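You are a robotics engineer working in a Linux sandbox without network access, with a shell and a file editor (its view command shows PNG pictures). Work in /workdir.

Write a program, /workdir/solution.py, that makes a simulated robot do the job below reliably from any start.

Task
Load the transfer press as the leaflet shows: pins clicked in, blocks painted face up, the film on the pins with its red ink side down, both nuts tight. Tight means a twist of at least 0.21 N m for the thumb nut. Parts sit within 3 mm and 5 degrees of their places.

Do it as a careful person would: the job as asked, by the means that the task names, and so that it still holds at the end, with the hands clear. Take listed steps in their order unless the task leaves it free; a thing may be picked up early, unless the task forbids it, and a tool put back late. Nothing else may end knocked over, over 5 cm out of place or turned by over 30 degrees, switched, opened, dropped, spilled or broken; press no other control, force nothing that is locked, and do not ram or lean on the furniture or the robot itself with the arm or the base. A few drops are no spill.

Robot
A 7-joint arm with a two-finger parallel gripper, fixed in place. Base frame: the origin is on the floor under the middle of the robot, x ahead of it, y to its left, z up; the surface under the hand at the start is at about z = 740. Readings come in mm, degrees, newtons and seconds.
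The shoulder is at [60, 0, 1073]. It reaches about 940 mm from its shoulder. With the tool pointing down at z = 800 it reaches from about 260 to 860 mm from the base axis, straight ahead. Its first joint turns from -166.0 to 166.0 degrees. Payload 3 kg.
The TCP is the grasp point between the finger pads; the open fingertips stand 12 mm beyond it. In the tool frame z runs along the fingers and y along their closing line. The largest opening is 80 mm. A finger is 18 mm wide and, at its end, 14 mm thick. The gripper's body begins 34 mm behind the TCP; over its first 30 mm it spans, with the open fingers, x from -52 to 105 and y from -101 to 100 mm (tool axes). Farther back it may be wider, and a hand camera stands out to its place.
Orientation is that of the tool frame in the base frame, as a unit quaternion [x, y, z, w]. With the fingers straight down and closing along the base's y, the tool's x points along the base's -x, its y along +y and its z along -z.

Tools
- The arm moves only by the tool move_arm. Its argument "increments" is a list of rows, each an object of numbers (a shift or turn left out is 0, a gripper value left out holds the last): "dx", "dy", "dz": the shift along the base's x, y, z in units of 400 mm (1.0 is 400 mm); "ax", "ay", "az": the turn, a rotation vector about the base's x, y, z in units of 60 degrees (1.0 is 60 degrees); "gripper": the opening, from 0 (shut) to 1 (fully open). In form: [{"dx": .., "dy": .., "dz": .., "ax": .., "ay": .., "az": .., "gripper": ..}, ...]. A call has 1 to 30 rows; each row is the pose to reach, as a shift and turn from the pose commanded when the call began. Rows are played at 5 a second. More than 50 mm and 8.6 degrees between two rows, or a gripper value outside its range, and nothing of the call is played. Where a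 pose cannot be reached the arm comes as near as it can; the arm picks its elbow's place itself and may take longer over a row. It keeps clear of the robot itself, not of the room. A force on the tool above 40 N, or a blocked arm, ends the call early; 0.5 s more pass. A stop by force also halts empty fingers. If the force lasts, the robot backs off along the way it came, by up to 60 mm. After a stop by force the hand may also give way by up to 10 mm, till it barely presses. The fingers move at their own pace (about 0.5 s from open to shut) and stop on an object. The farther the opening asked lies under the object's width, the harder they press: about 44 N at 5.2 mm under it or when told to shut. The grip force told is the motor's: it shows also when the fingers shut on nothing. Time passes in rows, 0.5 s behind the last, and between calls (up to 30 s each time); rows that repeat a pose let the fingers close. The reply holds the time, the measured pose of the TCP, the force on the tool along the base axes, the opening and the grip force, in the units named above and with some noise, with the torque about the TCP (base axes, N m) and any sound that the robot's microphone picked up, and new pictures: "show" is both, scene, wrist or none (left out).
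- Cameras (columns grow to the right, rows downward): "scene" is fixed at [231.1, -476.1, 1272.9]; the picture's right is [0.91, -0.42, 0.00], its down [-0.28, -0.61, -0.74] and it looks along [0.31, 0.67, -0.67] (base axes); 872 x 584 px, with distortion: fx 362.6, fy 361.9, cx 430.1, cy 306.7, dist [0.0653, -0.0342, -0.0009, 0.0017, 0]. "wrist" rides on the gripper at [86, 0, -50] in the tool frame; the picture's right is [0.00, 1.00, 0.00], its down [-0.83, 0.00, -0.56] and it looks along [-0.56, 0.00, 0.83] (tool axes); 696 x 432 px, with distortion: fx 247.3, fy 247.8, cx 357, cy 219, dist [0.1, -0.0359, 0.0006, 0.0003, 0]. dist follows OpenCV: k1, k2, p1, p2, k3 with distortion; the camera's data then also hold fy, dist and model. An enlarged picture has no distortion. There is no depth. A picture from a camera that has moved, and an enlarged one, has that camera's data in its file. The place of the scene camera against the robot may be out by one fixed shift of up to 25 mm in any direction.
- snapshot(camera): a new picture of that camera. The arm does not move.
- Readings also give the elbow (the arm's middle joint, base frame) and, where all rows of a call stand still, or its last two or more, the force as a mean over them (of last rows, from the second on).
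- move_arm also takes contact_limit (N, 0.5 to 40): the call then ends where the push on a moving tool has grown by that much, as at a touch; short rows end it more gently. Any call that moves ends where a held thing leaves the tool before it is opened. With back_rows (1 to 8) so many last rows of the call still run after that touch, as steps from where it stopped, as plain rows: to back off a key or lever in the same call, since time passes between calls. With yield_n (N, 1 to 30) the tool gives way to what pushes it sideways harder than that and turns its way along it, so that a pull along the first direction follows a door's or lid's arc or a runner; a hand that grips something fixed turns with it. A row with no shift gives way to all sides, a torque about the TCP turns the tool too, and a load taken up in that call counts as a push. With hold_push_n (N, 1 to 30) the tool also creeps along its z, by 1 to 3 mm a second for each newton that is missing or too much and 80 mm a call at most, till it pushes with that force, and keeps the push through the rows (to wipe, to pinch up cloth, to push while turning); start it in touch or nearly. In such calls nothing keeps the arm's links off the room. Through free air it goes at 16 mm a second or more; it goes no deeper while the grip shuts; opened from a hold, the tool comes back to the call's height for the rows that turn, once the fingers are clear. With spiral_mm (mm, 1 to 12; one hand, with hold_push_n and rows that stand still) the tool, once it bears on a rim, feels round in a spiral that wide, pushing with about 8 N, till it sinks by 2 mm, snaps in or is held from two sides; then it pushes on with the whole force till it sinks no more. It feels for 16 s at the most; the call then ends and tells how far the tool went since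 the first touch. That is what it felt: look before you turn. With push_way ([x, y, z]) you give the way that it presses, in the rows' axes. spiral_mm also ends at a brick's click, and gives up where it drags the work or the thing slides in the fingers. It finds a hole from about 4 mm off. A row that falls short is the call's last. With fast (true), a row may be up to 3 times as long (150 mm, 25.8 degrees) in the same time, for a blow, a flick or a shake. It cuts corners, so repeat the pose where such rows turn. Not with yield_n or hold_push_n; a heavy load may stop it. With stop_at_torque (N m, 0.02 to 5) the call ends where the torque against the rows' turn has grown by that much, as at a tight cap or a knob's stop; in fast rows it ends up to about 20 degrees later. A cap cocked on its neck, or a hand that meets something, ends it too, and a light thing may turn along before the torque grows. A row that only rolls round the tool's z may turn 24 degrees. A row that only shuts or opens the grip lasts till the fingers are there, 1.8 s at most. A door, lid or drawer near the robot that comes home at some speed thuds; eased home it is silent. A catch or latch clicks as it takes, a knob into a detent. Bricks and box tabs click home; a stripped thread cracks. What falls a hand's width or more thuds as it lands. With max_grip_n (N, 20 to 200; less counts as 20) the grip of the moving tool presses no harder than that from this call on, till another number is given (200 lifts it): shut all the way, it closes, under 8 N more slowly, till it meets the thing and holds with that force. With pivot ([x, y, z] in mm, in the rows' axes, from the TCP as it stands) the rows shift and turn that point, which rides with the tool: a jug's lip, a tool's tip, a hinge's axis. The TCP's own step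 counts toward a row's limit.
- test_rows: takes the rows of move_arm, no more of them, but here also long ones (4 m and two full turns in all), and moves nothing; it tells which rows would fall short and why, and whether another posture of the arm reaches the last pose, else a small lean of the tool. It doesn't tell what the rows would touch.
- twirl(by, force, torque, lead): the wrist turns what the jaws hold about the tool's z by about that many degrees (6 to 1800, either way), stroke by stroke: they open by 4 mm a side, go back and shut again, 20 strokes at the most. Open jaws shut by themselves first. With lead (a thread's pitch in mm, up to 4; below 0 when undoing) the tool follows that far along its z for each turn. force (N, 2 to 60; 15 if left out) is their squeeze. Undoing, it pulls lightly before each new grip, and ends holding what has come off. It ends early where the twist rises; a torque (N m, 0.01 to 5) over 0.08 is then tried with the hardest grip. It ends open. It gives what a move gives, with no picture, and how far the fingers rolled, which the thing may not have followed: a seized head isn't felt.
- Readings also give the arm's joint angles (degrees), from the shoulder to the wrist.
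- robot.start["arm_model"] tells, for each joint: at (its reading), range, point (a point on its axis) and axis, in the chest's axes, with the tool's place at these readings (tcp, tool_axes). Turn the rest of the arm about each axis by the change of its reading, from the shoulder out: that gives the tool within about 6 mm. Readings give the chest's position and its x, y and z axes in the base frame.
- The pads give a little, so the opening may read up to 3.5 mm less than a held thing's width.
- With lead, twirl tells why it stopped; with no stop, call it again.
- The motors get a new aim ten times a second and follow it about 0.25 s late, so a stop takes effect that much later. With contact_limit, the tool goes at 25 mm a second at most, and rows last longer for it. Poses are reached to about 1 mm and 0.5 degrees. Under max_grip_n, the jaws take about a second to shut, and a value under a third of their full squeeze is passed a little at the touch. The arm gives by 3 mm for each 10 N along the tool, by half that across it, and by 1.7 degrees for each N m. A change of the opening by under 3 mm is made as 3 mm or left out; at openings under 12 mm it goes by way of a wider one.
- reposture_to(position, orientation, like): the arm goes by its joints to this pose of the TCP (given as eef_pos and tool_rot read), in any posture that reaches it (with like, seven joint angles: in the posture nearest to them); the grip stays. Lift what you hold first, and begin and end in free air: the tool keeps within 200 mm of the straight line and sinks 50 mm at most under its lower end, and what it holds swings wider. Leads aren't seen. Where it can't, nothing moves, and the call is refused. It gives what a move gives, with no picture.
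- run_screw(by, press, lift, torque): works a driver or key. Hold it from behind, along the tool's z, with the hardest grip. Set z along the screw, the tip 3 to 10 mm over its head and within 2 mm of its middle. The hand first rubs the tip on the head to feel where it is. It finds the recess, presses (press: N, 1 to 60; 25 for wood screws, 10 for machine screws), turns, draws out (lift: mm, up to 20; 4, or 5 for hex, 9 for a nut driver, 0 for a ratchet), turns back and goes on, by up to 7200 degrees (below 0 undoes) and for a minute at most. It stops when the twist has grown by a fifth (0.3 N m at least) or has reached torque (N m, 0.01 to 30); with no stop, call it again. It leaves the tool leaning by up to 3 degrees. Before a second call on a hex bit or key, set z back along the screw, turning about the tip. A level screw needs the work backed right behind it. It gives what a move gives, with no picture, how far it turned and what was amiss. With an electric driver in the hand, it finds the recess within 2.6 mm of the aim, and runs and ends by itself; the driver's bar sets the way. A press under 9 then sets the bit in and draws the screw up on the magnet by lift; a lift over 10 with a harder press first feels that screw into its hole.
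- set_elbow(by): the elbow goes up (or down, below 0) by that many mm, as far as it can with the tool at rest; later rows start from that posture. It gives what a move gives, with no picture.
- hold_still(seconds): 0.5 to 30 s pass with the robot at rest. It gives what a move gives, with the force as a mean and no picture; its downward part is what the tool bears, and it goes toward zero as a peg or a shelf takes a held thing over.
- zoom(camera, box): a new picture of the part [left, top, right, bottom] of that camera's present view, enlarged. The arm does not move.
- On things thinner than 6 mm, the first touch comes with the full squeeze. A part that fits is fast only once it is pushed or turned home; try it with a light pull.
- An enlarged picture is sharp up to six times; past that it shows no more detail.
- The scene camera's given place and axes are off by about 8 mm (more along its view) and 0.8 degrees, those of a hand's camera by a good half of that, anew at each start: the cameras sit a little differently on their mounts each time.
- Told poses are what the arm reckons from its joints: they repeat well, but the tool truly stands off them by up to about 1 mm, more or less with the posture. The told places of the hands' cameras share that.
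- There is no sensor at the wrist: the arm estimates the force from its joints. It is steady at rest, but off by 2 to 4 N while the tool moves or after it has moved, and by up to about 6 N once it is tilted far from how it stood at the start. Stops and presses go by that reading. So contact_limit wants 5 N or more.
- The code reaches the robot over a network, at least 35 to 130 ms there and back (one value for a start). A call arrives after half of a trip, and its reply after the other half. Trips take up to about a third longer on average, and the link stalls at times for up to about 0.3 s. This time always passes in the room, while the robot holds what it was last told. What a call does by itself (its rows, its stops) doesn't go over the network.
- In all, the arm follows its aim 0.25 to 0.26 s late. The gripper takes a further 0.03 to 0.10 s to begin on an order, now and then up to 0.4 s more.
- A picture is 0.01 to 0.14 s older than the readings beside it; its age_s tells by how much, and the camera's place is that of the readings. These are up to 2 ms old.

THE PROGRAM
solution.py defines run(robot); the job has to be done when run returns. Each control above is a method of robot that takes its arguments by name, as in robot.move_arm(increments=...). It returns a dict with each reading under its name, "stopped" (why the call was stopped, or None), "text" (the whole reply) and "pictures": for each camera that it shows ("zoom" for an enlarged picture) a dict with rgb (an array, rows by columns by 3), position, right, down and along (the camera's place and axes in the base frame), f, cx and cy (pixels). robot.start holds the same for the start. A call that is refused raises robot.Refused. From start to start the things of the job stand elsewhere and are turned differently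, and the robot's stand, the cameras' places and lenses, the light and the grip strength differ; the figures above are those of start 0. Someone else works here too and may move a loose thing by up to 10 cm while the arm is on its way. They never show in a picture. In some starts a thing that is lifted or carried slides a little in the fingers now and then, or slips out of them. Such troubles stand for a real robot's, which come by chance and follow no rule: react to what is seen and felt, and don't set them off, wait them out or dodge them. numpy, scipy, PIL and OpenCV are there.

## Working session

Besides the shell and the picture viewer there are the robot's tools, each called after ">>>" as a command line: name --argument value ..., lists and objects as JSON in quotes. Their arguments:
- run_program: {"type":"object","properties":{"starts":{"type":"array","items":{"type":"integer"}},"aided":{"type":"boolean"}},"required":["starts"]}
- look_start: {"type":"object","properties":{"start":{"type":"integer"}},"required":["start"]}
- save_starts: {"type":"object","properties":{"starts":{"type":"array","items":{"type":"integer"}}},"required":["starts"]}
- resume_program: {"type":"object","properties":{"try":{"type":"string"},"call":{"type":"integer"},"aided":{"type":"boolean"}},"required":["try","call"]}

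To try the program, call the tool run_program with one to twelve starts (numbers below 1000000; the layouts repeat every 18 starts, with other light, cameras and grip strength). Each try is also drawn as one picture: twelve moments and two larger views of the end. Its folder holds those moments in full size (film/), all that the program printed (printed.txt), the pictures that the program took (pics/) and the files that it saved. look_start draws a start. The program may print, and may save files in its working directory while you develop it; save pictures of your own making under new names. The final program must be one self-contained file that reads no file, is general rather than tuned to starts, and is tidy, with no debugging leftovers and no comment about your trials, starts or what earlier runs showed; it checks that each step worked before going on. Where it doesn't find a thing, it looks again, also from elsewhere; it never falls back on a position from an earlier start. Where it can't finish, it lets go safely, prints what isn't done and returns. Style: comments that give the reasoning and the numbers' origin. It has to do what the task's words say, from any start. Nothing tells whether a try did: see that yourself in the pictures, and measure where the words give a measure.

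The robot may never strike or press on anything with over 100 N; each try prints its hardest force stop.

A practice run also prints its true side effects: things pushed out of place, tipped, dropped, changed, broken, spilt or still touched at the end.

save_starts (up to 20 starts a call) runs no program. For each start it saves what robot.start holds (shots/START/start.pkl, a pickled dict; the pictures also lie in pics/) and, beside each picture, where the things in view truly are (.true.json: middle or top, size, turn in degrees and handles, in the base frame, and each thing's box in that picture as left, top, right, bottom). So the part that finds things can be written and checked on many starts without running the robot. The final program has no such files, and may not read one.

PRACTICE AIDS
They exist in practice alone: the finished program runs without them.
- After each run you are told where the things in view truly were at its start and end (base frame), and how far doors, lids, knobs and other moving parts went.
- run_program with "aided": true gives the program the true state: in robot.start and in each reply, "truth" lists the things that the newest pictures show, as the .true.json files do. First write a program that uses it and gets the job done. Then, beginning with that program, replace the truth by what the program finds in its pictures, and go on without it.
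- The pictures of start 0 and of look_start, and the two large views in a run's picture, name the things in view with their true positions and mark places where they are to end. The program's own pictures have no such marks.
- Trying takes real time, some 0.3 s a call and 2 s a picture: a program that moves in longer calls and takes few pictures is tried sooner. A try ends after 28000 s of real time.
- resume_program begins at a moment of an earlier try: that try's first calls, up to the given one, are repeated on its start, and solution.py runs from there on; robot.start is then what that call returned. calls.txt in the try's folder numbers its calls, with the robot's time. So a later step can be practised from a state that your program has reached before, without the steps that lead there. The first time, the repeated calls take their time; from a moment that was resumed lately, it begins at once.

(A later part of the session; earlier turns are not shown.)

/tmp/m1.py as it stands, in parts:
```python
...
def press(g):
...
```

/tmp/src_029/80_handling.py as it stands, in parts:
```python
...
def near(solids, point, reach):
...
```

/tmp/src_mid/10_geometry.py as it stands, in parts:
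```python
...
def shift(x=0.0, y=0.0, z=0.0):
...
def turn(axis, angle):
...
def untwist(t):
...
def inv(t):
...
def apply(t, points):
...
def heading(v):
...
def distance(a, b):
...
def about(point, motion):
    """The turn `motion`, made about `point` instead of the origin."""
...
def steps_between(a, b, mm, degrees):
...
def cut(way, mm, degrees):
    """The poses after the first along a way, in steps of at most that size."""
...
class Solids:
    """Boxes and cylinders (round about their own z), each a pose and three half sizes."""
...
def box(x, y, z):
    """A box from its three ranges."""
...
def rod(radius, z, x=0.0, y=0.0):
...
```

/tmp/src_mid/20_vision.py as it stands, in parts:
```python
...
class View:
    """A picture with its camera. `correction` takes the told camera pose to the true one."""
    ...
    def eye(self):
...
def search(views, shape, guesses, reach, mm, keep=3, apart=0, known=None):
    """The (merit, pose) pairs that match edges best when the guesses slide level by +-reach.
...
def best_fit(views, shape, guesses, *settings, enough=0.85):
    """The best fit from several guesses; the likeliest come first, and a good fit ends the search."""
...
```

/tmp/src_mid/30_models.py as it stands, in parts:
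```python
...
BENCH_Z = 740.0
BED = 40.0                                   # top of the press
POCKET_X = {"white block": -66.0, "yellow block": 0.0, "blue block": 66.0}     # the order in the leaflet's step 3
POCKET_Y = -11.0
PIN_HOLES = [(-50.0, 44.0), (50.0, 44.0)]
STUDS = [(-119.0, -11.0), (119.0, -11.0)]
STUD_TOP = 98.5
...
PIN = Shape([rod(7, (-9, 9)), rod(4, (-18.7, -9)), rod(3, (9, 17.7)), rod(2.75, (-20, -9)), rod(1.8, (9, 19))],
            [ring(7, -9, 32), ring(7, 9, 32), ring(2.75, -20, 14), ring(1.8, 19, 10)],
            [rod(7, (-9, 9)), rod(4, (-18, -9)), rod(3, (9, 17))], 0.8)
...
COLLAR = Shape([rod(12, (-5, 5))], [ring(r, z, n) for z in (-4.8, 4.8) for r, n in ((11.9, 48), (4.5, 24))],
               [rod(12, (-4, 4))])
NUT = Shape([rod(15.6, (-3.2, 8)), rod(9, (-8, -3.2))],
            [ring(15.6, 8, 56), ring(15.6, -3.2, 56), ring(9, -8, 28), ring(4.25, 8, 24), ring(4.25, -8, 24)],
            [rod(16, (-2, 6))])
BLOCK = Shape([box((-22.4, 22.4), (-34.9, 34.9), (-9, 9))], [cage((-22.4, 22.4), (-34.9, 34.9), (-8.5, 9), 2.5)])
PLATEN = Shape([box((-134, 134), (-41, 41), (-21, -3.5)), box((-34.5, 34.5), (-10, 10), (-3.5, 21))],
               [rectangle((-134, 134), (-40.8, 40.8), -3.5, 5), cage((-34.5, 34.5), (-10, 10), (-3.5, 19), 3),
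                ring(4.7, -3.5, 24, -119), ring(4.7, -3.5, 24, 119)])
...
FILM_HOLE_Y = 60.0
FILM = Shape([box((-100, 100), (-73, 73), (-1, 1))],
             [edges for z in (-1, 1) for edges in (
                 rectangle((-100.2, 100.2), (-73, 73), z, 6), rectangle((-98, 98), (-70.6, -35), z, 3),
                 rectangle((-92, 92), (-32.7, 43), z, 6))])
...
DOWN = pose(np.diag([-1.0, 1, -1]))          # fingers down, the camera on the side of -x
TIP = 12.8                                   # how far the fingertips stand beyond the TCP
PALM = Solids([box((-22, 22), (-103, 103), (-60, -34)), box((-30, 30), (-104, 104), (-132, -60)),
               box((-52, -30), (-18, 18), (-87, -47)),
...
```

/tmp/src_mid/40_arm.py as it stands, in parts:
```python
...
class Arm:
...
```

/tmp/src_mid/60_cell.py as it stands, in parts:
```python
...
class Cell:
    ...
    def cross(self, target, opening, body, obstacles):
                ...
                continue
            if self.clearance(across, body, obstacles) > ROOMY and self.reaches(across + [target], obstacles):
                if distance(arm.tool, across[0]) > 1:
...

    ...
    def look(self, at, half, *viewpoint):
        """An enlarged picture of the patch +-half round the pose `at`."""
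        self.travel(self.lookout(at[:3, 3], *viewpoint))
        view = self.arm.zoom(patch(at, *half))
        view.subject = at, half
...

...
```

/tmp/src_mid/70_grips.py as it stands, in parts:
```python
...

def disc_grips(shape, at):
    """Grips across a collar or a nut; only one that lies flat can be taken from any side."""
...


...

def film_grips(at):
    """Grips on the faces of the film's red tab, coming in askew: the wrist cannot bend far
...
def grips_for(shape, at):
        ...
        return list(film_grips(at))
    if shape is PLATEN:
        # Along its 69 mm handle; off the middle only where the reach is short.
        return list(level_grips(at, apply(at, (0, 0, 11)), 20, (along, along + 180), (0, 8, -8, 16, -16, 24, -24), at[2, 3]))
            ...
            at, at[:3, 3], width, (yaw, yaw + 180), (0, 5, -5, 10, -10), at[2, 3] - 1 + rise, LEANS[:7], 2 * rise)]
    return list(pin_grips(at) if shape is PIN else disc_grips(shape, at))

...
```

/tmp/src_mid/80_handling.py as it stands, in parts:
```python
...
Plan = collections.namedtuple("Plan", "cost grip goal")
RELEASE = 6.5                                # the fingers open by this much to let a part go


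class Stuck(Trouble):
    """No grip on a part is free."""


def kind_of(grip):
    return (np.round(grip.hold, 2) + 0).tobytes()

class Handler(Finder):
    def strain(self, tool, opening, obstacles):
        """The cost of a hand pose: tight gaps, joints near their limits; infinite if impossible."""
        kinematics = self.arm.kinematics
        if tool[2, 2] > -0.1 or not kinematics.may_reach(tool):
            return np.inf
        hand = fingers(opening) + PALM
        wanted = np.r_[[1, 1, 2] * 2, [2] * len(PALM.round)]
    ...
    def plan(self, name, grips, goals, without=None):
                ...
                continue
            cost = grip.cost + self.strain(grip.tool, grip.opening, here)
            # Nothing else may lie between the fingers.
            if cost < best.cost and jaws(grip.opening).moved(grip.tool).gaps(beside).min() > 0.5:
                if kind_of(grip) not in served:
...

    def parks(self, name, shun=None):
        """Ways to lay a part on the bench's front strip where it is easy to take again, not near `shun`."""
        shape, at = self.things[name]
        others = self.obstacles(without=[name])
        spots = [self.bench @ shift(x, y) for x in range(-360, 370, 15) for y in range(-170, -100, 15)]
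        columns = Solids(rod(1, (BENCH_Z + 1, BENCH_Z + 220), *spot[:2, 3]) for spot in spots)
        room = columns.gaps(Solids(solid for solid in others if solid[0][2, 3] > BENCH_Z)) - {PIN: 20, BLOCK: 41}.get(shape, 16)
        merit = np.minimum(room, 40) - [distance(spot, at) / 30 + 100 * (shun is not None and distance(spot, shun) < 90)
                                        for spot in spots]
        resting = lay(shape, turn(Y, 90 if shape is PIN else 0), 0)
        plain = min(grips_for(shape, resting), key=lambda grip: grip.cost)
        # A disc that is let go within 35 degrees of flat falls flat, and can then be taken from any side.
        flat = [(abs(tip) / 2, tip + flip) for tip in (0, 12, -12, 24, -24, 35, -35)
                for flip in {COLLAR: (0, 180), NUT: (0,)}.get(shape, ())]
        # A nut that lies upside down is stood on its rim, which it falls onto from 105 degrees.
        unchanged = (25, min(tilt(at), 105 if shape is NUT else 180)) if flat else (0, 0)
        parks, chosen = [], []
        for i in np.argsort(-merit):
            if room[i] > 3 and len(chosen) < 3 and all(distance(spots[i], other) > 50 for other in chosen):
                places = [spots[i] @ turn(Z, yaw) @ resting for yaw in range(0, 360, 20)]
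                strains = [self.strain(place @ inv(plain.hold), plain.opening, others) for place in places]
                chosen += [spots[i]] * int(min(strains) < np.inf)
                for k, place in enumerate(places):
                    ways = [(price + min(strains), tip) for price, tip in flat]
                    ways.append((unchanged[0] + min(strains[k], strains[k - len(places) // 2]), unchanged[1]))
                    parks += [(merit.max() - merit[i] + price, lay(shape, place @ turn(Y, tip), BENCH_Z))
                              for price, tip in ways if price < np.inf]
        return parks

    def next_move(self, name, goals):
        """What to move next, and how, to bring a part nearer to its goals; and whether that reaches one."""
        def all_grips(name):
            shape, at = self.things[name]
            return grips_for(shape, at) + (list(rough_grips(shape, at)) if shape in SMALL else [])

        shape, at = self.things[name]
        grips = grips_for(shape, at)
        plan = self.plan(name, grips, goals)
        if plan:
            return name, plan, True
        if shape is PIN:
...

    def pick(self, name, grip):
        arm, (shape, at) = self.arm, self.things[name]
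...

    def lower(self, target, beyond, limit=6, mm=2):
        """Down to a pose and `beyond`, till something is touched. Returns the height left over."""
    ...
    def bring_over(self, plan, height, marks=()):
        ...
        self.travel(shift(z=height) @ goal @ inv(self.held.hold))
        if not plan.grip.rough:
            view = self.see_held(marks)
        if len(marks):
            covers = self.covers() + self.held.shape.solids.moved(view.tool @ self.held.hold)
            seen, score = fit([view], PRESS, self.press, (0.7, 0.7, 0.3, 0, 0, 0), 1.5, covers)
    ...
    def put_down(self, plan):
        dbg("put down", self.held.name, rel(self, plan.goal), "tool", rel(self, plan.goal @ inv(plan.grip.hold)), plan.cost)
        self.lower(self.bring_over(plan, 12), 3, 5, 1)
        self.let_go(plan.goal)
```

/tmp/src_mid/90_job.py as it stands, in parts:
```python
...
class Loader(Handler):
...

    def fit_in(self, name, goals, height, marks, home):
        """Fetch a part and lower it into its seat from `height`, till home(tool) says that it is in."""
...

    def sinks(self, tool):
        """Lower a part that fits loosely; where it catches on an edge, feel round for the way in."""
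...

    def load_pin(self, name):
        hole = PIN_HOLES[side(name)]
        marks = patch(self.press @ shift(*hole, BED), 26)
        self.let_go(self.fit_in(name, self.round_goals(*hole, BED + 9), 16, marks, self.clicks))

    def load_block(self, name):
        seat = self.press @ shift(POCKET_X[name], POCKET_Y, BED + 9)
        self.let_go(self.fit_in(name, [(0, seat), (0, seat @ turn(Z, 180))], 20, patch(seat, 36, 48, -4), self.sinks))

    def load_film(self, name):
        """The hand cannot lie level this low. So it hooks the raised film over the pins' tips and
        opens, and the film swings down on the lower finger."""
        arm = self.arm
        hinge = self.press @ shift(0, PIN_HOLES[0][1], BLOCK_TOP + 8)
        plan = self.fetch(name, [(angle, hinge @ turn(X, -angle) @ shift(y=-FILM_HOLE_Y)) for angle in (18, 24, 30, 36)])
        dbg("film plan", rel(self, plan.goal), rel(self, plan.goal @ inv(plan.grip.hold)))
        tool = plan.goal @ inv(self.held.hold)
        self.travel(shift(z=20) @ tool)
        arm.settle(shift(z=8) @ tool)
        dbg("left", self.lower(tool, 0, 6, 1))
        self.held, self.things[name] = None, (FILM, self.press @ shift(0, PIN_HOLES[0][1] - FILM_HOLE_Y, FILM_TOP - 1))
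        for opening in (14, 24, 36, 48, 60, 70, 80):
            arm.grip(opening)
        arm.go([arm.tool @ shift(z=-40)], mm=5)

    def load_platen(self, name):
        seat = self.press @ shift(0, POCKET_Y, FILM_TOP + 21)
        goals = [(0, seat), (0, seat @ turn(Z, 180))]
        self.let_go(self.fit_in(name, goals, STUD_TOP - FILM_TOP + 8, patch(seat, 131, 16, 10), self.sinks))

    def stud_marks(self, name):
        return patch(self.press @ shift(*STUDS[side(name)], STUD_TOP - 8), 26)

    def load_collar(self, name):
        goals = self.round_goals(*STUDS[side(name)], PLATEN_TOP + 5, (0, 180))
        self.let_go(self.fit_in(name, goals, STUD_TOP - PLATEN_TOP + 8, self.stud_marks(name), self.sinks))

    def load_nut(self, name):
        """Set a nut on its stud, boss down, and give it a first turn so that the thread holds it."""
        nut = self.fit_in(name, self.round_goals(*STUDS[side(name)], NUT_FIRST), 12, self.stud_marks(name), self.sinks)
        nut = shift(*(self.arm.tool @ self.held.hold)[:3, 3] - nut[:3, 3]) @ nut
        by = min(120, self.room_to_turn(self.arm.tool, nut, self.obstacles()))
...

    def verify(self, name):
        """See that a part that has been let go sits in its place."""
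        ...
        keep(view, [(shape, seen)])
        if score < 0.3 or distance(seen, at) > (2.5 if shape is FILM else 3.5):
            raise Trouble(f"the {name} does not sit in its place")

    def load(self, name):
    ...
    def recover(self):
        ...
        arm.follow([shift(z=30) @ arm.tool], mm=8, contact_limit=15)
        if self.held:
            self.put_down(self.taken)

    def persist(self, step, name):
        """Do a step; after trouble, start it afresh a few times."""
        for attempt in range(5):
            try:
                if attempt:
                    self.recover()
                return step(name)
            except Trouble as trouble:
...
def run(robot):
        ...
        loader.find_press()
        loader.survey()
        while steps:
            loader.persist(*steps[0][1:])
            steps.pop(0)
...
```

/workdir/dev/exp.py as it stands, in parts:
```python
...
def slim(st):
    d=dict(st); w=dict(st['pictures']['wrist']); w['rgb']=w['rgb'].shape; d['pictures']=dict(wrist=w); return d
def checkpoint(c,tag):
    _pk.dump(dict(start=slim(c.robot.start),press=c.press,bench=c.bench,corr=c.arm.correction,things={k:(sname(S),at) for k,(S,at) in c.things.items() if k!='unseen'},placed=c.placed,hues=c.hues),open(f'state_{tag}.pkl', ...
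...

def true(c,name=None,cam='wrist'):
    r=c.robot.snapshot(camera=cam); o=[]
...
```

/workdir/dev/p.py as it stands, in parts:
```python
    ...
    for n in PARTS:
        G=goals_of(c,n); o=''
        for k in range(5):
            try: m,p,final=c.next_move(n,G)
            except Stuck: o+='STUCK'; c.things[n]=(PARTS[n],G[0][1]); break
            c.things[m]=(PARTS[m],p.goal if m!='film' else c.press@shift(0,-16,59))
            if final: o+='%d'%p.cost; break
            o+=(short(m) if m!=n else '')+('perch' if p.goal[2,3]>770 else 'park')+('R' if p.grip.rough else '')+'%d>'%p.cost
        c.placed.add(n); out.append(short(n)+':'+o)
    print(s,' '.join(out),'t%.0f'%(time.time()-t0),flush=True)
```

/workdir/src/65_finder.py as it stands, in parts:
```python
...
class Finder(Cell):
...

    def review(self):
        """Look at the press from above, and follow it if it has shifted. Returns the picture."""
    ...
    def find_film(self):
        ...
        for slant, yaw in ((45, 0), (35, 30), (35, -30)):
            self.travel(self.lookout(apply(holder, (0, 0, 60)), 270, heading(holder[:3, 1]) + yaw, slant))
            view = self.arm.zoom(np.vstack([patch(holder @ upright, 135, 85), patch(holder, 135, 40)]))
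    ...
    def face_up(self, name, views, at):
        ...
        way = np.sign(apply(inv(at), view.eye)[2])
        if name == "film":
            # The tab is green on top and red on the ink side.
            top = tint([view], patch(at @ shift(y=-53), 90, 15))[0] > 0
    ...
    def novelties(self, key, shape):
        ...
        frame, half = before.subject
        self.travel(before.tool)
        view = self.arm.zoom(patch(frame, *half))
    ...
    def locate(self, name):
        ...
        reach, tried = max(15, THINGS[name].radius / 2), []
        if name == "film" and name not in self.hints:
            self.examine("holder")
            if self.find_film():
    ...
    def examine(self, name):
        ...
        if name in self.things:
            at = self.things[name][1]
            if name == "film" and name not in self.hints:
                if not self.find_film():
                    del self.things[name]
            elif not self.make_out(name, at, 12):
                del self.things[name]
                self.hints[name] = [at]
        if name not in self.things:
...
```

```bash
cd /workdir; python3 - <<'E'
import re
def sub(p,old,new,cnt=1):
    s=open(p).read(); assert s.count(old)>=1,(p,old); open(p,'w').write(s.replace(old,new) if cnt==0 else s.replace(old,new,cnt))
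p='src/65_finder.py'
sub(p,'''        if name == "film" and name not in self.hints:
            self.examine("holder")''','''        if name == "film":
            self.examine("holder")''')
sub(p,'''            at = self.things[name][1]
            if name == "film" and name not in self.hints:
                if not self.find_film():
                    del self.things[name]
            elif not self.make_out(name, at, 12):
                del self.things[name]
''','''            at = self.things[name][1]
            if not (self.find_film() if name == "film" and abs(tilt(at) - 90) < 10 else self.make_out(name, at, 12)):
                del self.things[name]
''')
p='src/60_cell.py'
sub(p,'''            if self.clearance(across, body, obstacles) > ROOMY and self.reaches(across + [target], obstacles):''',
'''            if (self.clearance(across, body, obstacles) > (ROOMY if count > 1 else 3)
                    and self.reaches(across + [target], obstacles)):''')
p='src/70_grips.py'
s=open(p).read()
a=s.index('def disc_grips'); b=s.index('def film_grips')
s=s[:a]+'''def round_grips(shape, at, rises):
    """Grips across a round part; only one whose axis is plumb can be taken from any side."""
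    centre, width = at[:3, 3], 2 * shape.solids.halves[0, 0]
    tips, plumb = lowest(shape.solids.moved(at)) + 1.5, not 10 < tilt(at) < 170
    for yaw in range(0, 360, 10) if plumb else heading(at[:3, 2]) + np.array([0, 180]):
        turned = shift(*centre) @ turn(Z, yaw) @ turn(Y, 180 * round(tilt(at) / 180)) if plumb else squared(at)
        for rise in rises:
            yield from level_grips(turned, centre + rise * Z, width, [yaw], (0, 4, -4), tips + rise, cost=rise)


def pin_grips(at):
    # To go in, it is held towards its thin end, so that the fingertips stay above the press.
    if abs(tilt(at) - 90) > 10:
        yield from round_grips(PIN, at, (0, 7, 11))
    else:
        yield from round_grips(PIN, at, [0])
        yield from level_grips(squared(at), at[:3, 3], 14, [heading(at[:3, 2])], [11], at[2, 3] - 5.5, PIN_LEANS)


def slanted_grips(at, solid, axes):
    """Grips on a box of a part that does not lie flat, closing along one of the given axes of its own."""
    middle, half = at @ solid[0], solid[1]
    for axis, way in itertools.product(axes, (1, -1)):
        line, width = way * middle[:3, axis], 2 * half[axis]
        slope = np.degrees(np.arcsin(np.clip(line[2], -1, 1)))
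        for lean, back, slide in itertools.product(LEANS, range(0, 29, 4), (0, 6, -6)) if abs(slope) < 50 else ():
            tool = shift(*middle[:3, 3]) @ hand_down(heading(line) - 90, lean, slope) @ shift(slide, 0, -back)
            # At least the pads' last 6 mm lie on it.
            if (np.abs(apply(inv(middle) @ tool, (0, 0, TIP - 6))) < half).all():
                yield Grip((abs(lean) + abs(slope)) / 3 + back / 2 + abs(slide), tool, inv(tool) @ at,
                           min(80, width + 10), width, False)


'''+s[b:]
s=s.replace('''    if shape is PLATEN:
''','''    if shape in (PLATEN, BLOCK) and tilt(at) > 5:
        return list(slanted_grips(at, list(shape.solids)[-1], (1,) if shape is PLATEN else (0, 1)))
    if shape is PLATEN:
''')
s=s.replace('''    return list(pin_grips(at) if shape is PIN else disc_grips(shape, at))''','''    return list(pin_grips(at) if shape is PIN else round_grips(shape, at, (0, 5) if 10 < tilt(at) < 170 else [0]))''')
s+='''

def ways_to_lay(shape, at):
    """(price, turn, falls flat) for each way to tip a part that lies at `at` as it is laid down again."""
    # Let go within 35 degrees of flat, a part falls flat. Long ones move as they do so.
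    price = 0 if shape in (COLLAR, NUT) else 10
    tips = [(abs(tip) / 2 + price * bool(tip), tip + flip, True) for tip in (0, 12, -12, 24, -24, 35, -35)
            for flip in ((0, 180) if shape is COLLAR else [0])]
    # One that lies upside down is first stood on its side, which it falls onto from 105 degrees.
    if shape in (COLLAR, NUT):
        tips.append((25, min(tilt(at), 105 if shape is NUT else 180), False))
    elif shape is BLOCK and tilt(at) > 120:
        tips += [(tip / 3, way * tip, False) for tip in (90, 105) for way in (1, -1)]
    return [(price, turn(axis, tip), flat) for price, tip, flat in tips for axis in ((X, Y) if shape is BLOCK else [Y])]
'''
open(p,'w').write(s)

p='src/80_handling.py'
sub(p,'''class Stuck(Trouble):
    """No grip on a part is free."""


''','''# The room in front of the press that the film's tab will overhang.
UNDER_TAB = Solids([box((-105, 105), (-94, -59), (0, 60))])


''')
sub(p,'''RELEASE = 6.5                                # the fingers open by this much to let a part go


''','''RELEASE = 6.5                                # the fingers open by this much to let a part go
''')
sub(p,'''class Handler(Finder):
''','''class Handler(Finder):
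    def __init__(self, robot):
        super().__init__(robot)
        self.shunned = []                    # tool poses at which a grip has failed
        self.taken = self.bound = None       # the Plans by which the held part came and is to go

''')
sub(p,'''            cost = grip.cost + self.strain(grip.tool, grip.opening, here)
''','''            cost = grip.cost + self.strain(grip.tool, grip.opening, here)
            cost += 40 * sum(steps_between(grip.tool, tool, 10, 25) == 1 for tool in self.shunned)
''')
s=open(p).read()
a=s.index('    def parks('); b=s.index('    def pick(')
s=s[:a]+'''    def parks(self, name, shun=None):
        """Ways to lay a part on the bench's front strip where it is easy to take again, not near `shun`."""
        shape, at = self.things[name]
        others = self.obstacles(without=[name])
        spots = [self.bench @ shift(x, y) for x in range(-360, 370, 15) for y in range(-170, -100, 15)]
        columns = Solids(rod(1, (BENCH_Z + 1, BENCH_Z + 220), *spot[:2, 3]) for spot in spots)
        standing = Solids(solid for solid in others + UNDER_TAB.moved(self.press) if solid[0][2, 3] > BENCH_Z)
        room = columns.gaps(standing) - shape.radius
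        merit = np.minimum(room, 40) - [distance(spot, at) / 30 + 100 * (shun is not None and distance(spot, shun) < 90)
                                        for spot in spots]
        resting = lay(shape, turn(Y, 90 if shape is PIN else 0), 0)
        plain = min(grips_for(shape, resting), key=lambda grip: grip.cost)
        parks, chosen = [], []
        for i in np.argsort(-merit):
            if room[i] > 3 and len(chosen) < 3 and all(distance(spots[i], other) > 50 for other in chosen):
                places = [spots[i] @ turn(Z, yaw) @ resting for yaw in range(0, 360, 20)]
                strains = [self.strain(place @ inv(plain.hold), plain.opening, others) for place in places]
                chosen += [spots[i]] * int(min(strains) < np.inf)
                for (k, place), (price, tip, flat) in itertools.product(enumerate(places), ways_to_lay(shape, at)):
                    # A disc that lies flat can be taken from any side, other parts from two.
                    price += min(strains if flat and shape in (COLLAR, NUT) else strains[k % 9::9])
                    if price < np.inf:
                        parks.append((merit.max() - merit[i] + price, lay(shape, place @ tip, BENCH_Z)))
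        return parks

    def any_grips(self, name):
        shape, at = self.things[name]
        return grips_for(shape, at) + (list(rough_grips(shape, at)) if shape in SMALL else [])

    def neighbours(self, name):
        """The things within the hand's half length of a part, the nearest first."""
        solids = self.things[name][0].solids.moved(self.things[name][1])
        gaps = {other: shape.solids.moved(at).gaps(solids).min() for other, (shape, at) in self.things.items()}
        return [other for other in sorted(gaps, key=gaps.get) if gaps[other] < 105 and other not in {name, *self.placed}]

    def next_move(self, name, goals):
        """What to move next, and how, to bring a part nearer to its goals; and whether that reaches one."""
        shape, at = self.things[name]
        grips = grips_for(shape, at)
        plan = self.plan(name, grips, goals)
        if plan:
            return name, plan, True
        if shape is PIN:
            plan = self.plan(name, grips, self.perches(name, goals))
        if not plan and shape not in (FILM, PLATEN):
            grips, goals = self.any_grips(name), self.parks(name)
            plan = self.plan(name, grips, goals)
        for other in [] if plan else self.neighbours(name):
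            if THINGS[other] in (*SMALL, BLOCK) and self.plan(name, grips, goals, without=other):
                plan = self.plan(other, self.any_grips(other), self.parks(other, shun=at))
                if plan:
                    return other, plan, False
        return name, plan, False

    def drag_plan(self, name):
        """A slide under one fingertip to where a part can be gripped: the tool's two poses, or None."""
        shape, at = self.things[name]
        others = near(self.obstacles(without=[name]), at[:3, 3], 550)
        floor, top = lowest(shape.solids.moved(at)), -lowest(shape.solids.moved(turn(X, 180) @ at))
        # Lifted off its floor in thought, it may stay as close to other things as it is.
        raised = shift(z=2.5) @ at
        least = min(1.5, self.clearance([raised], shape.solids, others) - 0.3)
        ends = []
        # A pin would roll out from under the finger unless it goes along its axis.
        for yaw in heading(at[:3, 2]) + np.arange(0, 360, 180 if shape is PIN else 20):
            for length in range(20, 141, 15):
                slide = shift(*length * turn(Z, yaw)[:3, 0])
                if (self.clearance([raised, slide @ raised], shape.solids, others) < least
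                        or abs(floor_at(others, (slide @ at)[:3, 3]) - floor) > 8):
                    break
                grips = sorted(grips_for(shape, slide @ at), key=lambda grip: grip.cost)[:72]
                ease = min(grip.cost + self.strain(grip.tool, grip.opening, others) for grip in grips)
                ends += [(ease + length / 8, slide)] if ease < np.inf else []
        # The fingertip's middle is 47 mm from the open hand's; leaning lowers its edge.
        tools = [shift(*at[:2, 3], top + 0.16 * abs(lean)) @ hand_down(yaw, lean) @ shift(0, 47 * way, -TIP)
                 for lean in (0, 8, -8, 15, -15) for yaw in range(0, 360, 10) for way in (1, -1)]
        tools = sorted(((self.strain(tool, 80, others) + tilt(tool @ DOWN) / 3, tool) for tool in tools), key=lambda t: t[0])
        for _, slide in sorted(ends, key=lambda end: end[0]):
            for tool in (tool for cost, tool in tools if cost < np.inf):
                if all(self.strain(t, 80, others) < np.inf for t in cut([tool, slide @ tool], 10, 5)[::-1]):
                    return tool, slide @ tool
        return None

    def stroke(self, start, end, opening):
        """Set the fingertips on something and slide them; 5 N on top take a loose part along."""
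        arm = self.arm
        self.travel(shift(z=25) @ start, opening)
        arm.settle(shift(z=8) @ start)
        left = self.lower(start, 5, 5, 1)
        dbg("stroke", rel(self, start), rel(self, end), left)
        if abs(left) > 4:
            raise Lost("the fingertips did not land where they should")
        arm.push(5, 3)
        end = shift(z=arm.tool[2, 3] - end[2, 3]) @ end
        show(self, "slid", arm.follow([end] * 3, mm=2.5, degrees=1, hold_push_n=5, push_way=[0, 0, -1]))
        arm.relieve()
        arm.go([shift(z=25) @ arm.tool], mm=5)

    def work_loose(self, name):
        """Make room round a part that no grip gets at."""
        shape, at = self.things[name]
        x, y, _ = apply(inv(self.press), at[:3, 3])
        if abs(x) < 150 and y > 59 and distance(self.press, self.bench) < 12 and "yellow block" not in self.placed:
            # It is in the gap behind the press, which is pulled 25 mm forward by its middle pocket's rim.
            start = self.press @ shift(0, POCKET_Y - 24, BED + TIP) @ hand_down(90)
            self.stroke(start, shift(*-32 * self.press[:3, 1]) @ start, 0)
            self.follow_press(self.press @ shift(y=-25))
            self.note_press()
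            return
        tools = self.drag_plan(name) if shape in (*SMALL, BLOCK) else None
        if not tools:
            raise Trouble(f"there is no way to take hold of the {name}")
        self.stroke(*tools, 80)
        self.things[name] = (shape, tools[1] @ inv(tools[0]) @ at)

    def fetch(self, name, goals):
        """Get a part into the hand for one of the goals(); it or a neighbour may have to be shifted first."""
        for _ in range(8):
            self.examine(name)
            moved, plan, final = self.next_move(name, goals())
            if moved != name:
                self.examine(moved)
                moved, plan, final = self.next_move(name, goals())
            if not plan:
                self.work_loose(name)
                continue
            self.pick(moved, plan)
            if final:
                return plan
            self.put_down(plan)
        raise Trouble(f"the {name} will not lie as it is needed")

'''+s[b:]
a=s.index('    def pick('); b=s.index('    def lower(')
s=s[:a]+'''    def pick(self, name, plan):
        arm, grip, (shape, at) = self.arm, plan.grip, self.things[name]
        dbg("pick", name, rel(self, at), "tool", rel(self, grip.tool), "cost", grip.cost, "open", grip.opening, "rough" * grip.rough)
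        self.travel(shift(z=30) @ grip.tool, grip.opening)
        tool = self.confirm(name) @ inv(at) @ grip.tool
        arm.go([shift(z=20) @ tool], mm=10)
        arm.settle(shift(z=20) @ tool)
        if self.lower(tool, 0, 8) > 1.5:
            self.shunned.append(tool)
            arm.go([shift(z=30) @ tool], mm=8)
            for other in self.neighbours(name):
                self.examine(other)
            raise Lost(f"the fingers met something on the way to the {name}")
        hold = inv(arm.tool) @ tool @ grip.hold
        hold[1, 3] = grip.hold[1, 3]
        # In small steps, so that a part that is swept along is not flung.
        for opening in np.arange(grip.opening - 5, grip.width, -5) if grip.rough else ():
            arm.grip(opening)
        show(self, "grip", arm.grip(0, max_grip_n=200))
        # The pads give by up to 3.5 mm.
        if not (3 if grip.rough else max(0.5, grip.width - 4)) < arm.width < grip.width + 2:
            self.shunned.append(tool)
            arm.grip(grip.opening)
            raise Lost(f"the fingers did not shut on the {name}")
        self.held, self.grip_width = Held(name, shape, hold), arm.width
        self.taken, self.bound = Plan(0, grip, arm.tool @ hold), plan
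        del self.things[name]
        way = -30 * at[:3, 1] if shape is FILM else 15 * Z
        reply = arm.follow([shift(*way) @ arm.tool], mm=4, contact_limit=15)
        show(self, "lift", reply)
        self.feel()

    def feel(self):
        """The fingers shut altogether when a part leaves them. Just over its old or its new place,
        it may have fallen right into that."""
        if self.held and self.arm.width < min(self.grip_width / 2, 4):
            (name, _, hold), self.held = self.held, None
            lost_at = self.arm.tool @ hold
            self.hints[name] = [lost_at] + [plan.goal for plan in (self.taken, self.bound)
                                            if np.linalg.norm((plan.goal - lost_at)[:2, 3]) < 25]
            dbg("LOST", name, rel(self, lost_at))
            raise Lost(f"the {name} slipped out of the fingers")

'''+s[b:]
s=s.replace('''        if not plan.grip.rough:
            view = self.see_held(marks)
        if len(marks):
''','''        if not plan.grip.rough:
            view = self.see_held(marks)
        if len(marks):
''')
open(p,'w').write(s)

p='src/90_job.py'
s=open(p).read()
a=s.index('    def fit_in('); b=s.index('    def sinks(')
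s=s[:a]+'''    def fit_in(self, plan, height, marks, home):
        """Lower the held part into its seat from `height`, till home(tool) says that it is in."""
        for _ in range(3):
            tool = self.bring_over(plan, height, [marks])
            if home(tool):
                return plan.goal
            self.arm.relieve()
            self.arm.go([shift(z=tool[2, 3] + height - self.arm.tool[2, 3]) @ self.arm.tool], mm=5)
        raise Trouble(f"the {self.held.name} does not go into its place")

'''+s[b:]
a=s.index('    def load_pin('); b=s.index('        nut = shift(*(self.arm.tool')
s=s[:a]+'''    def load_pin(self, name):
        hole = PIN_HOLES[side(name)]
        plan = self.fetch(name, lambda: self.round_goals(*hole, BED + 9))
        # The hole is close to the gap behind the press, so the pin is turned upright over a pocket and comes in low.
        tool = shift(z=24) @ plan.goal @ inv(self.held.hold)
        for x in (hole[0], hole[0] / 2, 0):
            way = [shift(*self.press[:3, :2] @ (x - hole[0], POCKET_Y - hole[1])) @ tool, tool]
            if (self.clearance(way, self.body(self.arm.width), self.obstacles()) > 4
                    and self.posture(way[0], self.obstacles()) is not None):
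                dbg("via", x)
                self.travel(way[0])
                self.arm.go(way[1:], mm=15)
                break
        self.let_go(self.fit_in(plan, 16, patch(self.press @ shift(*hole, BED), 26), self.clicks))

    def end_for_end(self, x, z):
        return [(0, self.press @ shift(x, POCKET_Y, z) @ turn(Z, yaw)) for yaw in (0, 180)]

    def load_block(self, name):
        plan = self.fetch(name, lambda: self.end_for_end(POCKET_X[name], BED + 9))
        self.let_go(self.fit_in(plan, 20, patch(plan.goal, 36, 48, -4), self.sinks))

    @property
    def film_seat(self):
        return self.press @ shift(0, PIN_HOLES[0][1] - FILM_HOLE_Y, FILM_TOP - 1)

    def load_film(self, name):
        for other, (shape, at) in list(self.things.items()):
            if shape in SMALL and shape.solids.moved(at).gaps(UNDER_TAB.moved(self.press)).min() < 0:
                self.put_down(self.fetch(other, lambda: self.parks(other)))
        if name in self.things and distance(self.things[name][1], self.film_seat) > 45 or not self.film_on_press():
            self.lay_film()
        self.centre_film()

    def lay_film(self):
        """The hand cannot lie level this low. So it hooks the raised film over the pins' tips and
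        opens, and the film swings down on the lower finger."""
        arm, hinge = self.arm, shift(0, PIN_HOLES[0][1], BLOCK_TOP + 8)
        plan = self.fetch("film", lambda: [(angle, self.press @ hinge @ turn(X, -angle) @ shift(y=-FILM_HOLE_Y))
                                           for angle in (18, 24, 30, 36)])
        dbg("film plan", rel(self, plan.goal), rel(self, plan.goal @ inv(plan.grip.hold)))
        self.travel(shift(z=25) @ plan.goal @ inv(self.held.hold))
        self.see_held_film()
        tool = plan.goal @ inv(self.held.hold)
        arm.go([shift(z=25) @ tool], mm=10, degrees=3)
        arm.settle(shift(z=8) @ tool)
        dbg("left", self.lower(tool, 0, 6, 1))
        self.held, self.things["film"] = None, (FILM, self.film_seat)
        for opening in (14, 24, 36, 48, 60, 70, 80):
            arm.grip(opening)
        arm.go([arm.tool @ shift(z=-40)], mm=5)

    def see_held_film(self):
        """The hand's camera sees the held film edge-on, so the fixed one has to tell whether it has slid."""
        tool, hold = self.arm.tool, self.held.hold
        view = self.scene_view(corners(FILM, tool @ hold, 25))
        self.feel()
        rough = [at for _, at in search([view], FILM, [tool @ turn(Y, a) @ hold for a in range(-16, 17, 2)], 14, 1.0)]
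        seen, score = best_fit([view], FILM, rough, (3, 0.7, 3, 0.7, 3, 0.7), 3, Solids(), tool)
        holes = shift(y=FILM_HOLE_Y)
        dbg("held film", score, untwist(inv(tool @ hold @ holes) @ seen @ holes)); keep(view, [(FILM, seen)])
        # That camera is good to about 2 mm. Between flat pads the film can only have moved in its own plane.
        if score > LIKELY and distance(seen @ holes, tool @ hold @ holes) > 4:
            slid = inv(tool @ hold) @ seen
            self.held = self.held._replace(hold=hold @ shift(*slid[:2, 3]) @ turn(Z, heading(slid[:3, 0])))

    def film_on_press(self):
        """Whether the film lies about in its place, flat or with its back on the pins' tips; if so, its pose is noted."""
        view = self.review()
        guesses = [self.film_seat @ about((0, -30, 0), turn(X, tip)) @ turn(Z, yaw) for tip in (0, 6) for yaw in range(-25, 26, 2)]
        rough = [at for _, at in search([view], FILM, guesses, 35, 1.0, 4)]
        seen, score = best_fit([view], FILM, rough, (3, 3, 2, 2, 2, 2), 3, self.obstacles(without=["film"]))
        dbg("film on press", score, untwist(inv(self.film_seat) @ seen)); keep(view, [(FILM, seen)])
        if score > LIKELY:
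            self.things["film"] = (FILM, self.face_up("film", [view], seen))
        return score > LIKELY and tilt(self.things["film"][1]) < 15

    def centre_film(self):
        """Slide the film under two fingertips till it is down on both pins and midway in its play."""
        for strokes in range(5):
            if not self.film_on_press():
                break
            off = inv(self.film_seat) @ self.things["film"][1]
            # Where it rests on a pin's tip, it is tilted by 5 degrees and its middle is 3 mm up.
            if tilt(off) < 2 and off[2, 3] < 2 and np.linalg.norm(off[:2, 3]) < (2 if strokes else 1.2):
                return
            # The fingertips end over the outer blocks, well in front of the pins.
            end = self.film_seat @ shift(0, -20, 1 + 1.4) @ hand_down(90, 10) @ shift(z=-TIP)
            flat = self.film_seat @ shift(*off[:2, 3]) @ turn(Z, heading(off[:3, 0]))
            self.stroke(flat @ inv(self.film_seat) @ end, end, 80)
        raise Trouble("the film does not come to lie on the pins")

    def load_platen(self, name):
        plan = self.fetch(name, lambda: self.end_for_end(0, FILM_TOP + 21))
        self.let_go(self.fit_in(plan, STUD_TOP - FILM_TOP + 8, patch(plan.goal, 131, 16, 10), self.sinks))

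    def stud_marks(self, name):
        return patch(self.press @ shift(*STUDS[side(name)], STUD_TOP - 8), 26)

    def load_collar(self, name):
        plan = self.fetch(name, lambda: self.round_goals(*STUDS[side(name)], PLATEN_TOP + 5, (0, 180)))
        self.let_go(self.fit_in(plan, STUD_TOP - PLATEN_TOP + 8, self.stud_marks(name), self.sinks))

    def load_nut(self, name):
        """Set a nut on its stud, boss down, and give it a first turn so that the thread holds it."""
        plan = self.fetch(name, lambda: self.round_goals(*STUDS[side(name)], NUT_FIRST))
        nut = self.fit_in(plan, 12, self.stud_marks(name), self.sinks)
'''+s[b:]
a=s.index('    def review('); b=s.index('    def verify(')
s=s[:a]+s[b:]
s=s.replace('''        if score < 0.3 or distance(seen, at) > (2.5 if shape is FILM else 3.5):
            raise Trouble(f"the {name} does not sit in its place")
''','''        if score < 0.3 or distance(seen, at) > 3.5:
            raise Trouble(f"the {name} does not sit in its place")
        self.stations["press"] = view
''')
s=s.replace('''        if self.held:
            self.put_down(self.taken)
''','''        if self.held:
            self.put_down(self.taken)

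''').replace('''self.put_down(self.taken)


''','''self.put_down(self.taken)

''')
s=s.replace('''        for attempt in range(5):
            try:
                if attempt:
                    self.recover()
''','''        for attempt in range(7):
            try:
                if attempt:
                    self.recover()
                    self.review()
''')
s=s.replace('''        loader.survey()
''','''        loader.survey()
        loader.note_press()
''')
open(p,'w').write(s)
E
grep -n 'Stuck\|disc_grips\|blueness\|hues' src/*.py dev/*.py
```

```text
src/65_finder.py:151:        """At first the three blocks are told apart by their order in blueness, later by the tints noted."""
dev/exp.py:30:    _pk.dump(dict(start=slim(c.robot.start),press=c.press,bench=c.bench,corr=c.arm.correction,things={k:(sname(S),at) for k,(S,at) in c.things.items() if k!='unseen'},placed=c.placed,hues=c.hues),open(f'state_{tag}.pkl','wb')); dbg('CHECKPOINT',tag,'call',c.robot.n)
dev/exp.py:34:    c.placed=d['placed'] or set(); c.hues=d.get('hues',{})
dev/p.py:33:            except Stuck: o+='STUCK'; c.things[n]=(PARTS[n],G[0][1]); break
```

```bash
cd /workdir; python3 - <<'E'
def sub(p,old,new):
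    s=open(p).read(); assert s.count(old)>=1,(p,old); open(p,'w').write(s.replace(old,new,1))
sub('src/60_cell.py','''        self.travel(self.lookout(at[:3, 3], *viewpoint))
        view = self.arm''','''        self.travel(self.lookout(at[:3, 3], *viewpoint), 80)
        view = self.arm''')
sub('src/65_finder.py','self.travel(before.tool)','self.travel(before.tool, 80)')
sub('src/65_finder.py','heading(holder[:3, 1]) + yaw, slant))','heading(holder[:3, 1]) + yaw, slant), 80)')
sub('src/80_handling.py','self.lower(self.bring_over(plan, 12), 3, 5, 1)','self.lower(self.bring_over(plan, 35 if self.held.shape is FILM else 12), 3, 5, 1)')
s=open('dev/exp.py').read()
a=s.index('def checkpoint'); b=s.index('def true(')
s=s[:a]+'''SAVED={}
def dump_station(v):
    if id(v) not in SAVED:
        SAVED[id(v)]=(v,'station_%d.pkl'%len(SAVED)); d=dict(v.__dict__); d['image']=np.clip(d['image']+.5,0,255).astype('u1'); d['blockers']=list(d['blockers']); d['before']=None; _pk.dump(d,open(SAVED[id(v)][1],'wb'))
    return SAVED[id(v)][1]
def load_station(f):
    v=View.__new__(View); v.__dict__=_pk.load(open(f,'rb')); v.image=v.image.astype('f4'); v.blockers=Solids(v.blockers); return v
def checkpoint(c,tag):
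    _pk.dump(dict(start=slim(c.robot.start),press=c.press,bench=c.bench,corr=c.arm.correction,things={k:(sname(S),at) for k,(S,at) in c.things.items() if k!='unseen'},placed=c.placed,paints=c.paints,scorr=c.scene_correction,hints=c.hints,stations={k:dump_station(v) for k,v in c.stations.items()}),open(f'state_{tag}.pkl','wb')); dbg('CHECKPOINT',tag,'call',c.robot.n)
def restore(cls,robot,f):
    d=_pk.load(open(f,'rb'))
    for w in d['start']['pictures'].values(): w['rgb']=np.zeros(w['rgb'],'u1') if isinstance(w['rgb'],tuple) else w['rgb']
    robot=Counted(robot); robot.start=d['start']; c=cls(robot); robot.c=c; c.press=d['press']; c.bench=d.get('bench',c.press); c.arm.correction=d['corr']
    c.things={k:(SHAPES[S],at) for k,(S,at) in d['things'].items()}
    c.placed=d['placed'] or set(); c.paints=d.get('paints',{k:np.zeros(2) for k in POCKET_X}); c.scene_correction=d.get('scorr',np.eye(4)); c.hints=d.get('hints',{})
    c.stations={k:load_station(f.rsplit('/',1)[0]+'/'+n) for k,n in d.get('stations',{}).items()}
    c.arm.note(robot.hold_still(seconds=.5)); return c

'''+s[b:]
s=s.replace('''    d=dict(st); w=dict(st['pictures']['wrist']); w['rgb']=w['rgb'].shape; d['pictures']=dict(wrist=w); return d''','''    d=dict(st); d['pictures']={k:dict(w,rgb=w['rgb'].shape) for k,w in st['pictures'].items()}; return d''')
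open('dev/exp.py','w').write(s)
s=open('dev/p.py').read()
s=s.replace('''            try: m,p,final=c.next_move(n,G)
            except Stuck: o+='STUCK'; c.things[n]=(PARTS[n],G[0][1]); break
''','''            m,p,final=c.next_move(n,G)
            if not p:
                t1=time.time(); T=c.drag_plan(n)
                if T: o+='drag%d(%s,%ds)>'%(distance(*T),desc(c,T[0]),time.time()-t1); c.things[n]=(PARTS[n],T[1]@inv(T[0])@c.things[n][1]); continue
                o+='STUCK'; c.things[n]=(PARTS[n],G[0][1]); break
            if final and PARTS[n] is PIN:
                hole=PIN_HOLES[side(n)]; tool=shift(z=24)@p.goal@inv(p.grip.hold); O=c.obstacles(without=[n]); body=PALM+fingers(14)+PIN.solids.moved(p.grip.hold)
                o+='via'+''.join('%d'%(c.clearance([w:=shift(*c.press[:3,:2]@(x-hole[0],POCKET_Y-hole[1]))@tool,tool],body,O)>4 and c.posture(w,O) is not None) for x in (hole[0],hole[0]/2,0))+'/'
''').replace('''        G=goals_of(c,n); o=\'\'
''','''        G=goals_of(c,n); o=\'\'
        if n=='film':
            for m,(S,at) in list(c.things.items()):
                if S in SMALL and S.solids.moved(at).gaps(UNDER_TAB.moved(c.press)).min()<0:
                    _,p,f=c.next_move(m,c.parks(m)); o+='[%s %s]'%(short(m),p and '%d%s'%(p.cost,f)); c.things[m]=(S,p.goal)
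''')
open('dev/p.py','w').write(s)
E
time dev/par.sh dev/p.py $(seq 0 17) | sort -n
```

```text
0 1pin:parkR33>perch35>via111/27 2pin:perch32>via111/27 white:7 yellow:3 blue:6 film:[2nut 6True]20 platen:2 1collar:3 2collar:7 1nut:8 2nut:2 t37
1 1pin:via111/27 2pin:perch34>via111/27 white:7 yellow:0 blue:7 film:19 platen:25 1collar:2 2collar:1 1nut:7 2nut:1 t16
2 1pin:perch38>via111/34 2pin:perch32>via111/27 white:7 yellow:1 blue:46 film:19 platen:27 1collar:park22>13 2collar:1 1nut:2 2nut:2 t48
3 1pin:parkR34>perch34>via111/28 2pin:parkR29>perch34>via111/28 white:20 yellow:1 blue:park2>6 film:19 platen:5 1collar:11 2collar:1 1nut:5 2nut:0 t42
4 1pin:perch33>via111/28 2pin:perch37>via111/28 white:7 yellow:0 blue:38 film:19 platen:20 1collar:2 2collar:6 1nut:2 2nut:1 t15
5 1pin:perch44>via000/37 2pin:perch33>via111/27 white:7 yellow:1 blue:27 film:[1nut 1True]23 platen:1 1collar:2 2collar:1 1nut:2 2nut:1 t22
6 1pin:parkR20>perch36>via111/28 2pin:via111/27 white:7 yellow:0 blue:24 film:19 platen:5 1collar:2 2collar:2 1nut:2 2nut:parkR46>1 t40
7 1pin:perch41>via111/30 2pin:STUCK white:6 yellow:1 blue:27 film:[1nut 5True]26 platen:2 1collar:24 2collar:2 1nut:2 2nut:2 t23
8 1pin:parkR19>perch34>via111/28 2pin:perch39>via111/27 white:7 yellow:0 blue:14 film:19 platen:37 1collar:2 2collar:6 1nut:6 2nut:2 t25
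9 1pin:2collarpark7>parkR20>perch34>via111/28 2pin:perch33>via111/27 white:39 yellow:0 blue:24 film:19 platen:1 1collar:park30>15 2collar:2 1nut:2 2nut:2 t77
10 1pin:via111/28 2pin:perch35>via111/27 white:12 yellow:1 blue:6 film:25 platen:2 1collar:4 2collar:1 1nut:6 2nut:7 t16
11 1pin:perch38>via111/28 2pin:perch48>via111/27 white:7 yellow:2 blue:27 film:[1collar 10True]19 platen:1 1collar:3 2collar:7 1nut:3 2nut:1 t26
12 1pin:STUCK 2pin:perch32>via111/27 white:8 yellow:1 blue:park5>6 film:19 platen:1 1collar:12 2collar:4 1nut:7 2nut:26 t69
13 1pin:2collarpark2>parkR15>perch40>via111/33 2pin:perch33>via111/27 white:6 yellow:1 blue:32 film:19 platen:33 1collar:5 2collar:1 1nut:2 2nut:1 t48
14 1pin:perch32>via111/28 2pin:perch31>via111/28 white:7 yellow:0 blue:7 film:19 platen:33 1collar:11 2collar:5 1nut:2 2nut:4 t15
15 1pin:perch32>via111/28 2pin:perch36>via111/27 white:6 yellow:38 blue:14 film:20 platen:2 1collar:5 2collar:1 1nut:2 2nut:1 t20
16 1pin:perch49>via111/38 2pin:parkR22>perch36>via111/28 white:13 yellow:2 blue:6 film:19 platen:1 1collar:2 2collar:3 1nut:2 2nut:14 t26
17 1pin:parkR35>perch32>via111/29 2pin:parkR34>perch33>via111/28 white:7 yellow:2 blue:15 film:20 platen:1 1collar:12 2collar:7 1nut:6 2nut:9 t49
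real	5m23.899s
user	10m9.875s
sys	0m2.015s
```

```bash
cd /workdir; cat > /tmp/dr.py <<'E'
import sys; A=sys.argv[1:]; sys.argv=sys.argv[:1]
exec(open('dev/why.py').read())
ims=[]
for a in ('7:2pin','12:1pin'):
    s,n=a.split(':'); name=full(n); self=c=upto(int(s),name)
    shape, at = self.things[name]; print(rel(c,at))
    others = near(self.obstacles(without=[name]), at[:3, 3], 550)
    floor, top_ = lowest(shape.solids.moved(at)), -lowest(shape.solids.moved(turn(X, 180) @ at))
    raised = shift(z=2.5) @ at
    least = min(1.5, self.clearance([raised], shape.solids, others) - 0.3); print(floor,top_,least)
    for yaw in heading(at[:3, 2]) + np.arange(0, 360, 180):
        o=[]
        for length in range(20, 141, 15):
            slide = shift(*length * turn(Z, yaw)[:3, 0])
            grips = sorted(grips_for(shape, slide @ at), key=lambda grip: grip.cost)[:72]
            o.append('%d: c%.1f f%d e%.0f'%(length,self.clearance([raised, slide @ raised], shape.solids, others),floor_at(others, (slide @ at)[:3, 3]),min(grip.cost + self.strain(grip.tool, grip.opening, others) for grip in grips)))
        print(o)
    tools = [(lean,yaw,way,shift(*at[:2, 3], top_ + 0.16 * abs(lean)) @ hand_down(yaw, lean) @ shift(0, 47 * way, -TIP)) for lean in (0, 8, -8, 15, -15) for yaw in range(0, 360, 10) for way in (1, -1)]
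    W=[why(c,t[3],80,others) for t in tools]; print(C.Counter(W),[t[:3] for t,w in zip(tools,W) if w=='ok'])
    ims.append(top(c,name))
Image.fromarray(np.hstack(ims)).save('/tmp/top.png')
E
python3 /tmp/dr.py
```

```text
[-337.64  112.7     7.    165.04    0.97   -0.26    0.  ]
740.0 753.9999999999999 1.5
['20: c2.5 f740 einf', '35: c2.5 f740 einf', '50: c2.5 f740 einf', '65: c2.5 f740 einf', '80: c2.5 f740 einf', '95: c2.5 f740 einf', '110: c0.5 f740 einf', '125: c-5.6 f740 einf', '140: c-9.8 f745 einf']
['20: c2.5 f740 einf', '35: c2.5 f740 einf', '50: c2.5 f740 einf', '65: c2.5 f0 einf', '80: c2.5 f0 einf', '95: c2.5 f0 einf', '110: c2.5 f0 einf', '125: c2.5 f0 einf', '140: c2.5 f0 einf']
Counter({'far': 342, 'hit7': 11, 'hit6': 3, 'hit10': 3, 'hit12': 1}) []
[-268.7   184.97    6.95 -123.95   -0.56   -0.83    0.  ]
739.9538553823526 753.9538553823525 1.5
['20: c2.5 f740 einf', '35: c2.5 f740 einf', '50: c2.5 f740 einf', '65: c-1.7 f740 e8', '80: c-5.7 f740 einf', '95: c-8.3 f740 einf', '110: c-8.3 f740 einf', '125: c-8.3 f740 e10', '140: c-8.3 f740 e25']
['20: c2.5 f740 einf', '35: c2.5 f740 einf', '50: c2.5 f740 einf', '65: c2.5 f740 einf', '80: c-4.5 f740 einf', '95: c-16.9 f0 einf', '110: c-29.3 f2240 einf', '125: c-41.8 f2240 einf', '140: c-54.2 f2240 einf']
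Counter({'hit7': 178, 'hit9': 58, 'hit12': 45, 'hit6': 20, 'hit11': 17, 'hit8': 16, 'hit10': 11, 'ok': 11, 'hit3': 1, 'hit0': 1, 'hit1': 1, 'links': 1}) [(0, 290, -1), (0, 300, -1), (0, 310, -1), (-8, 270, -1), (-8, 290, -1), (-8, 300, -1), (-8, 310, -1), (-8, 320, -1), (-15, 300, -1), (-15, 310, -1), (-15, 320, -1)]
```

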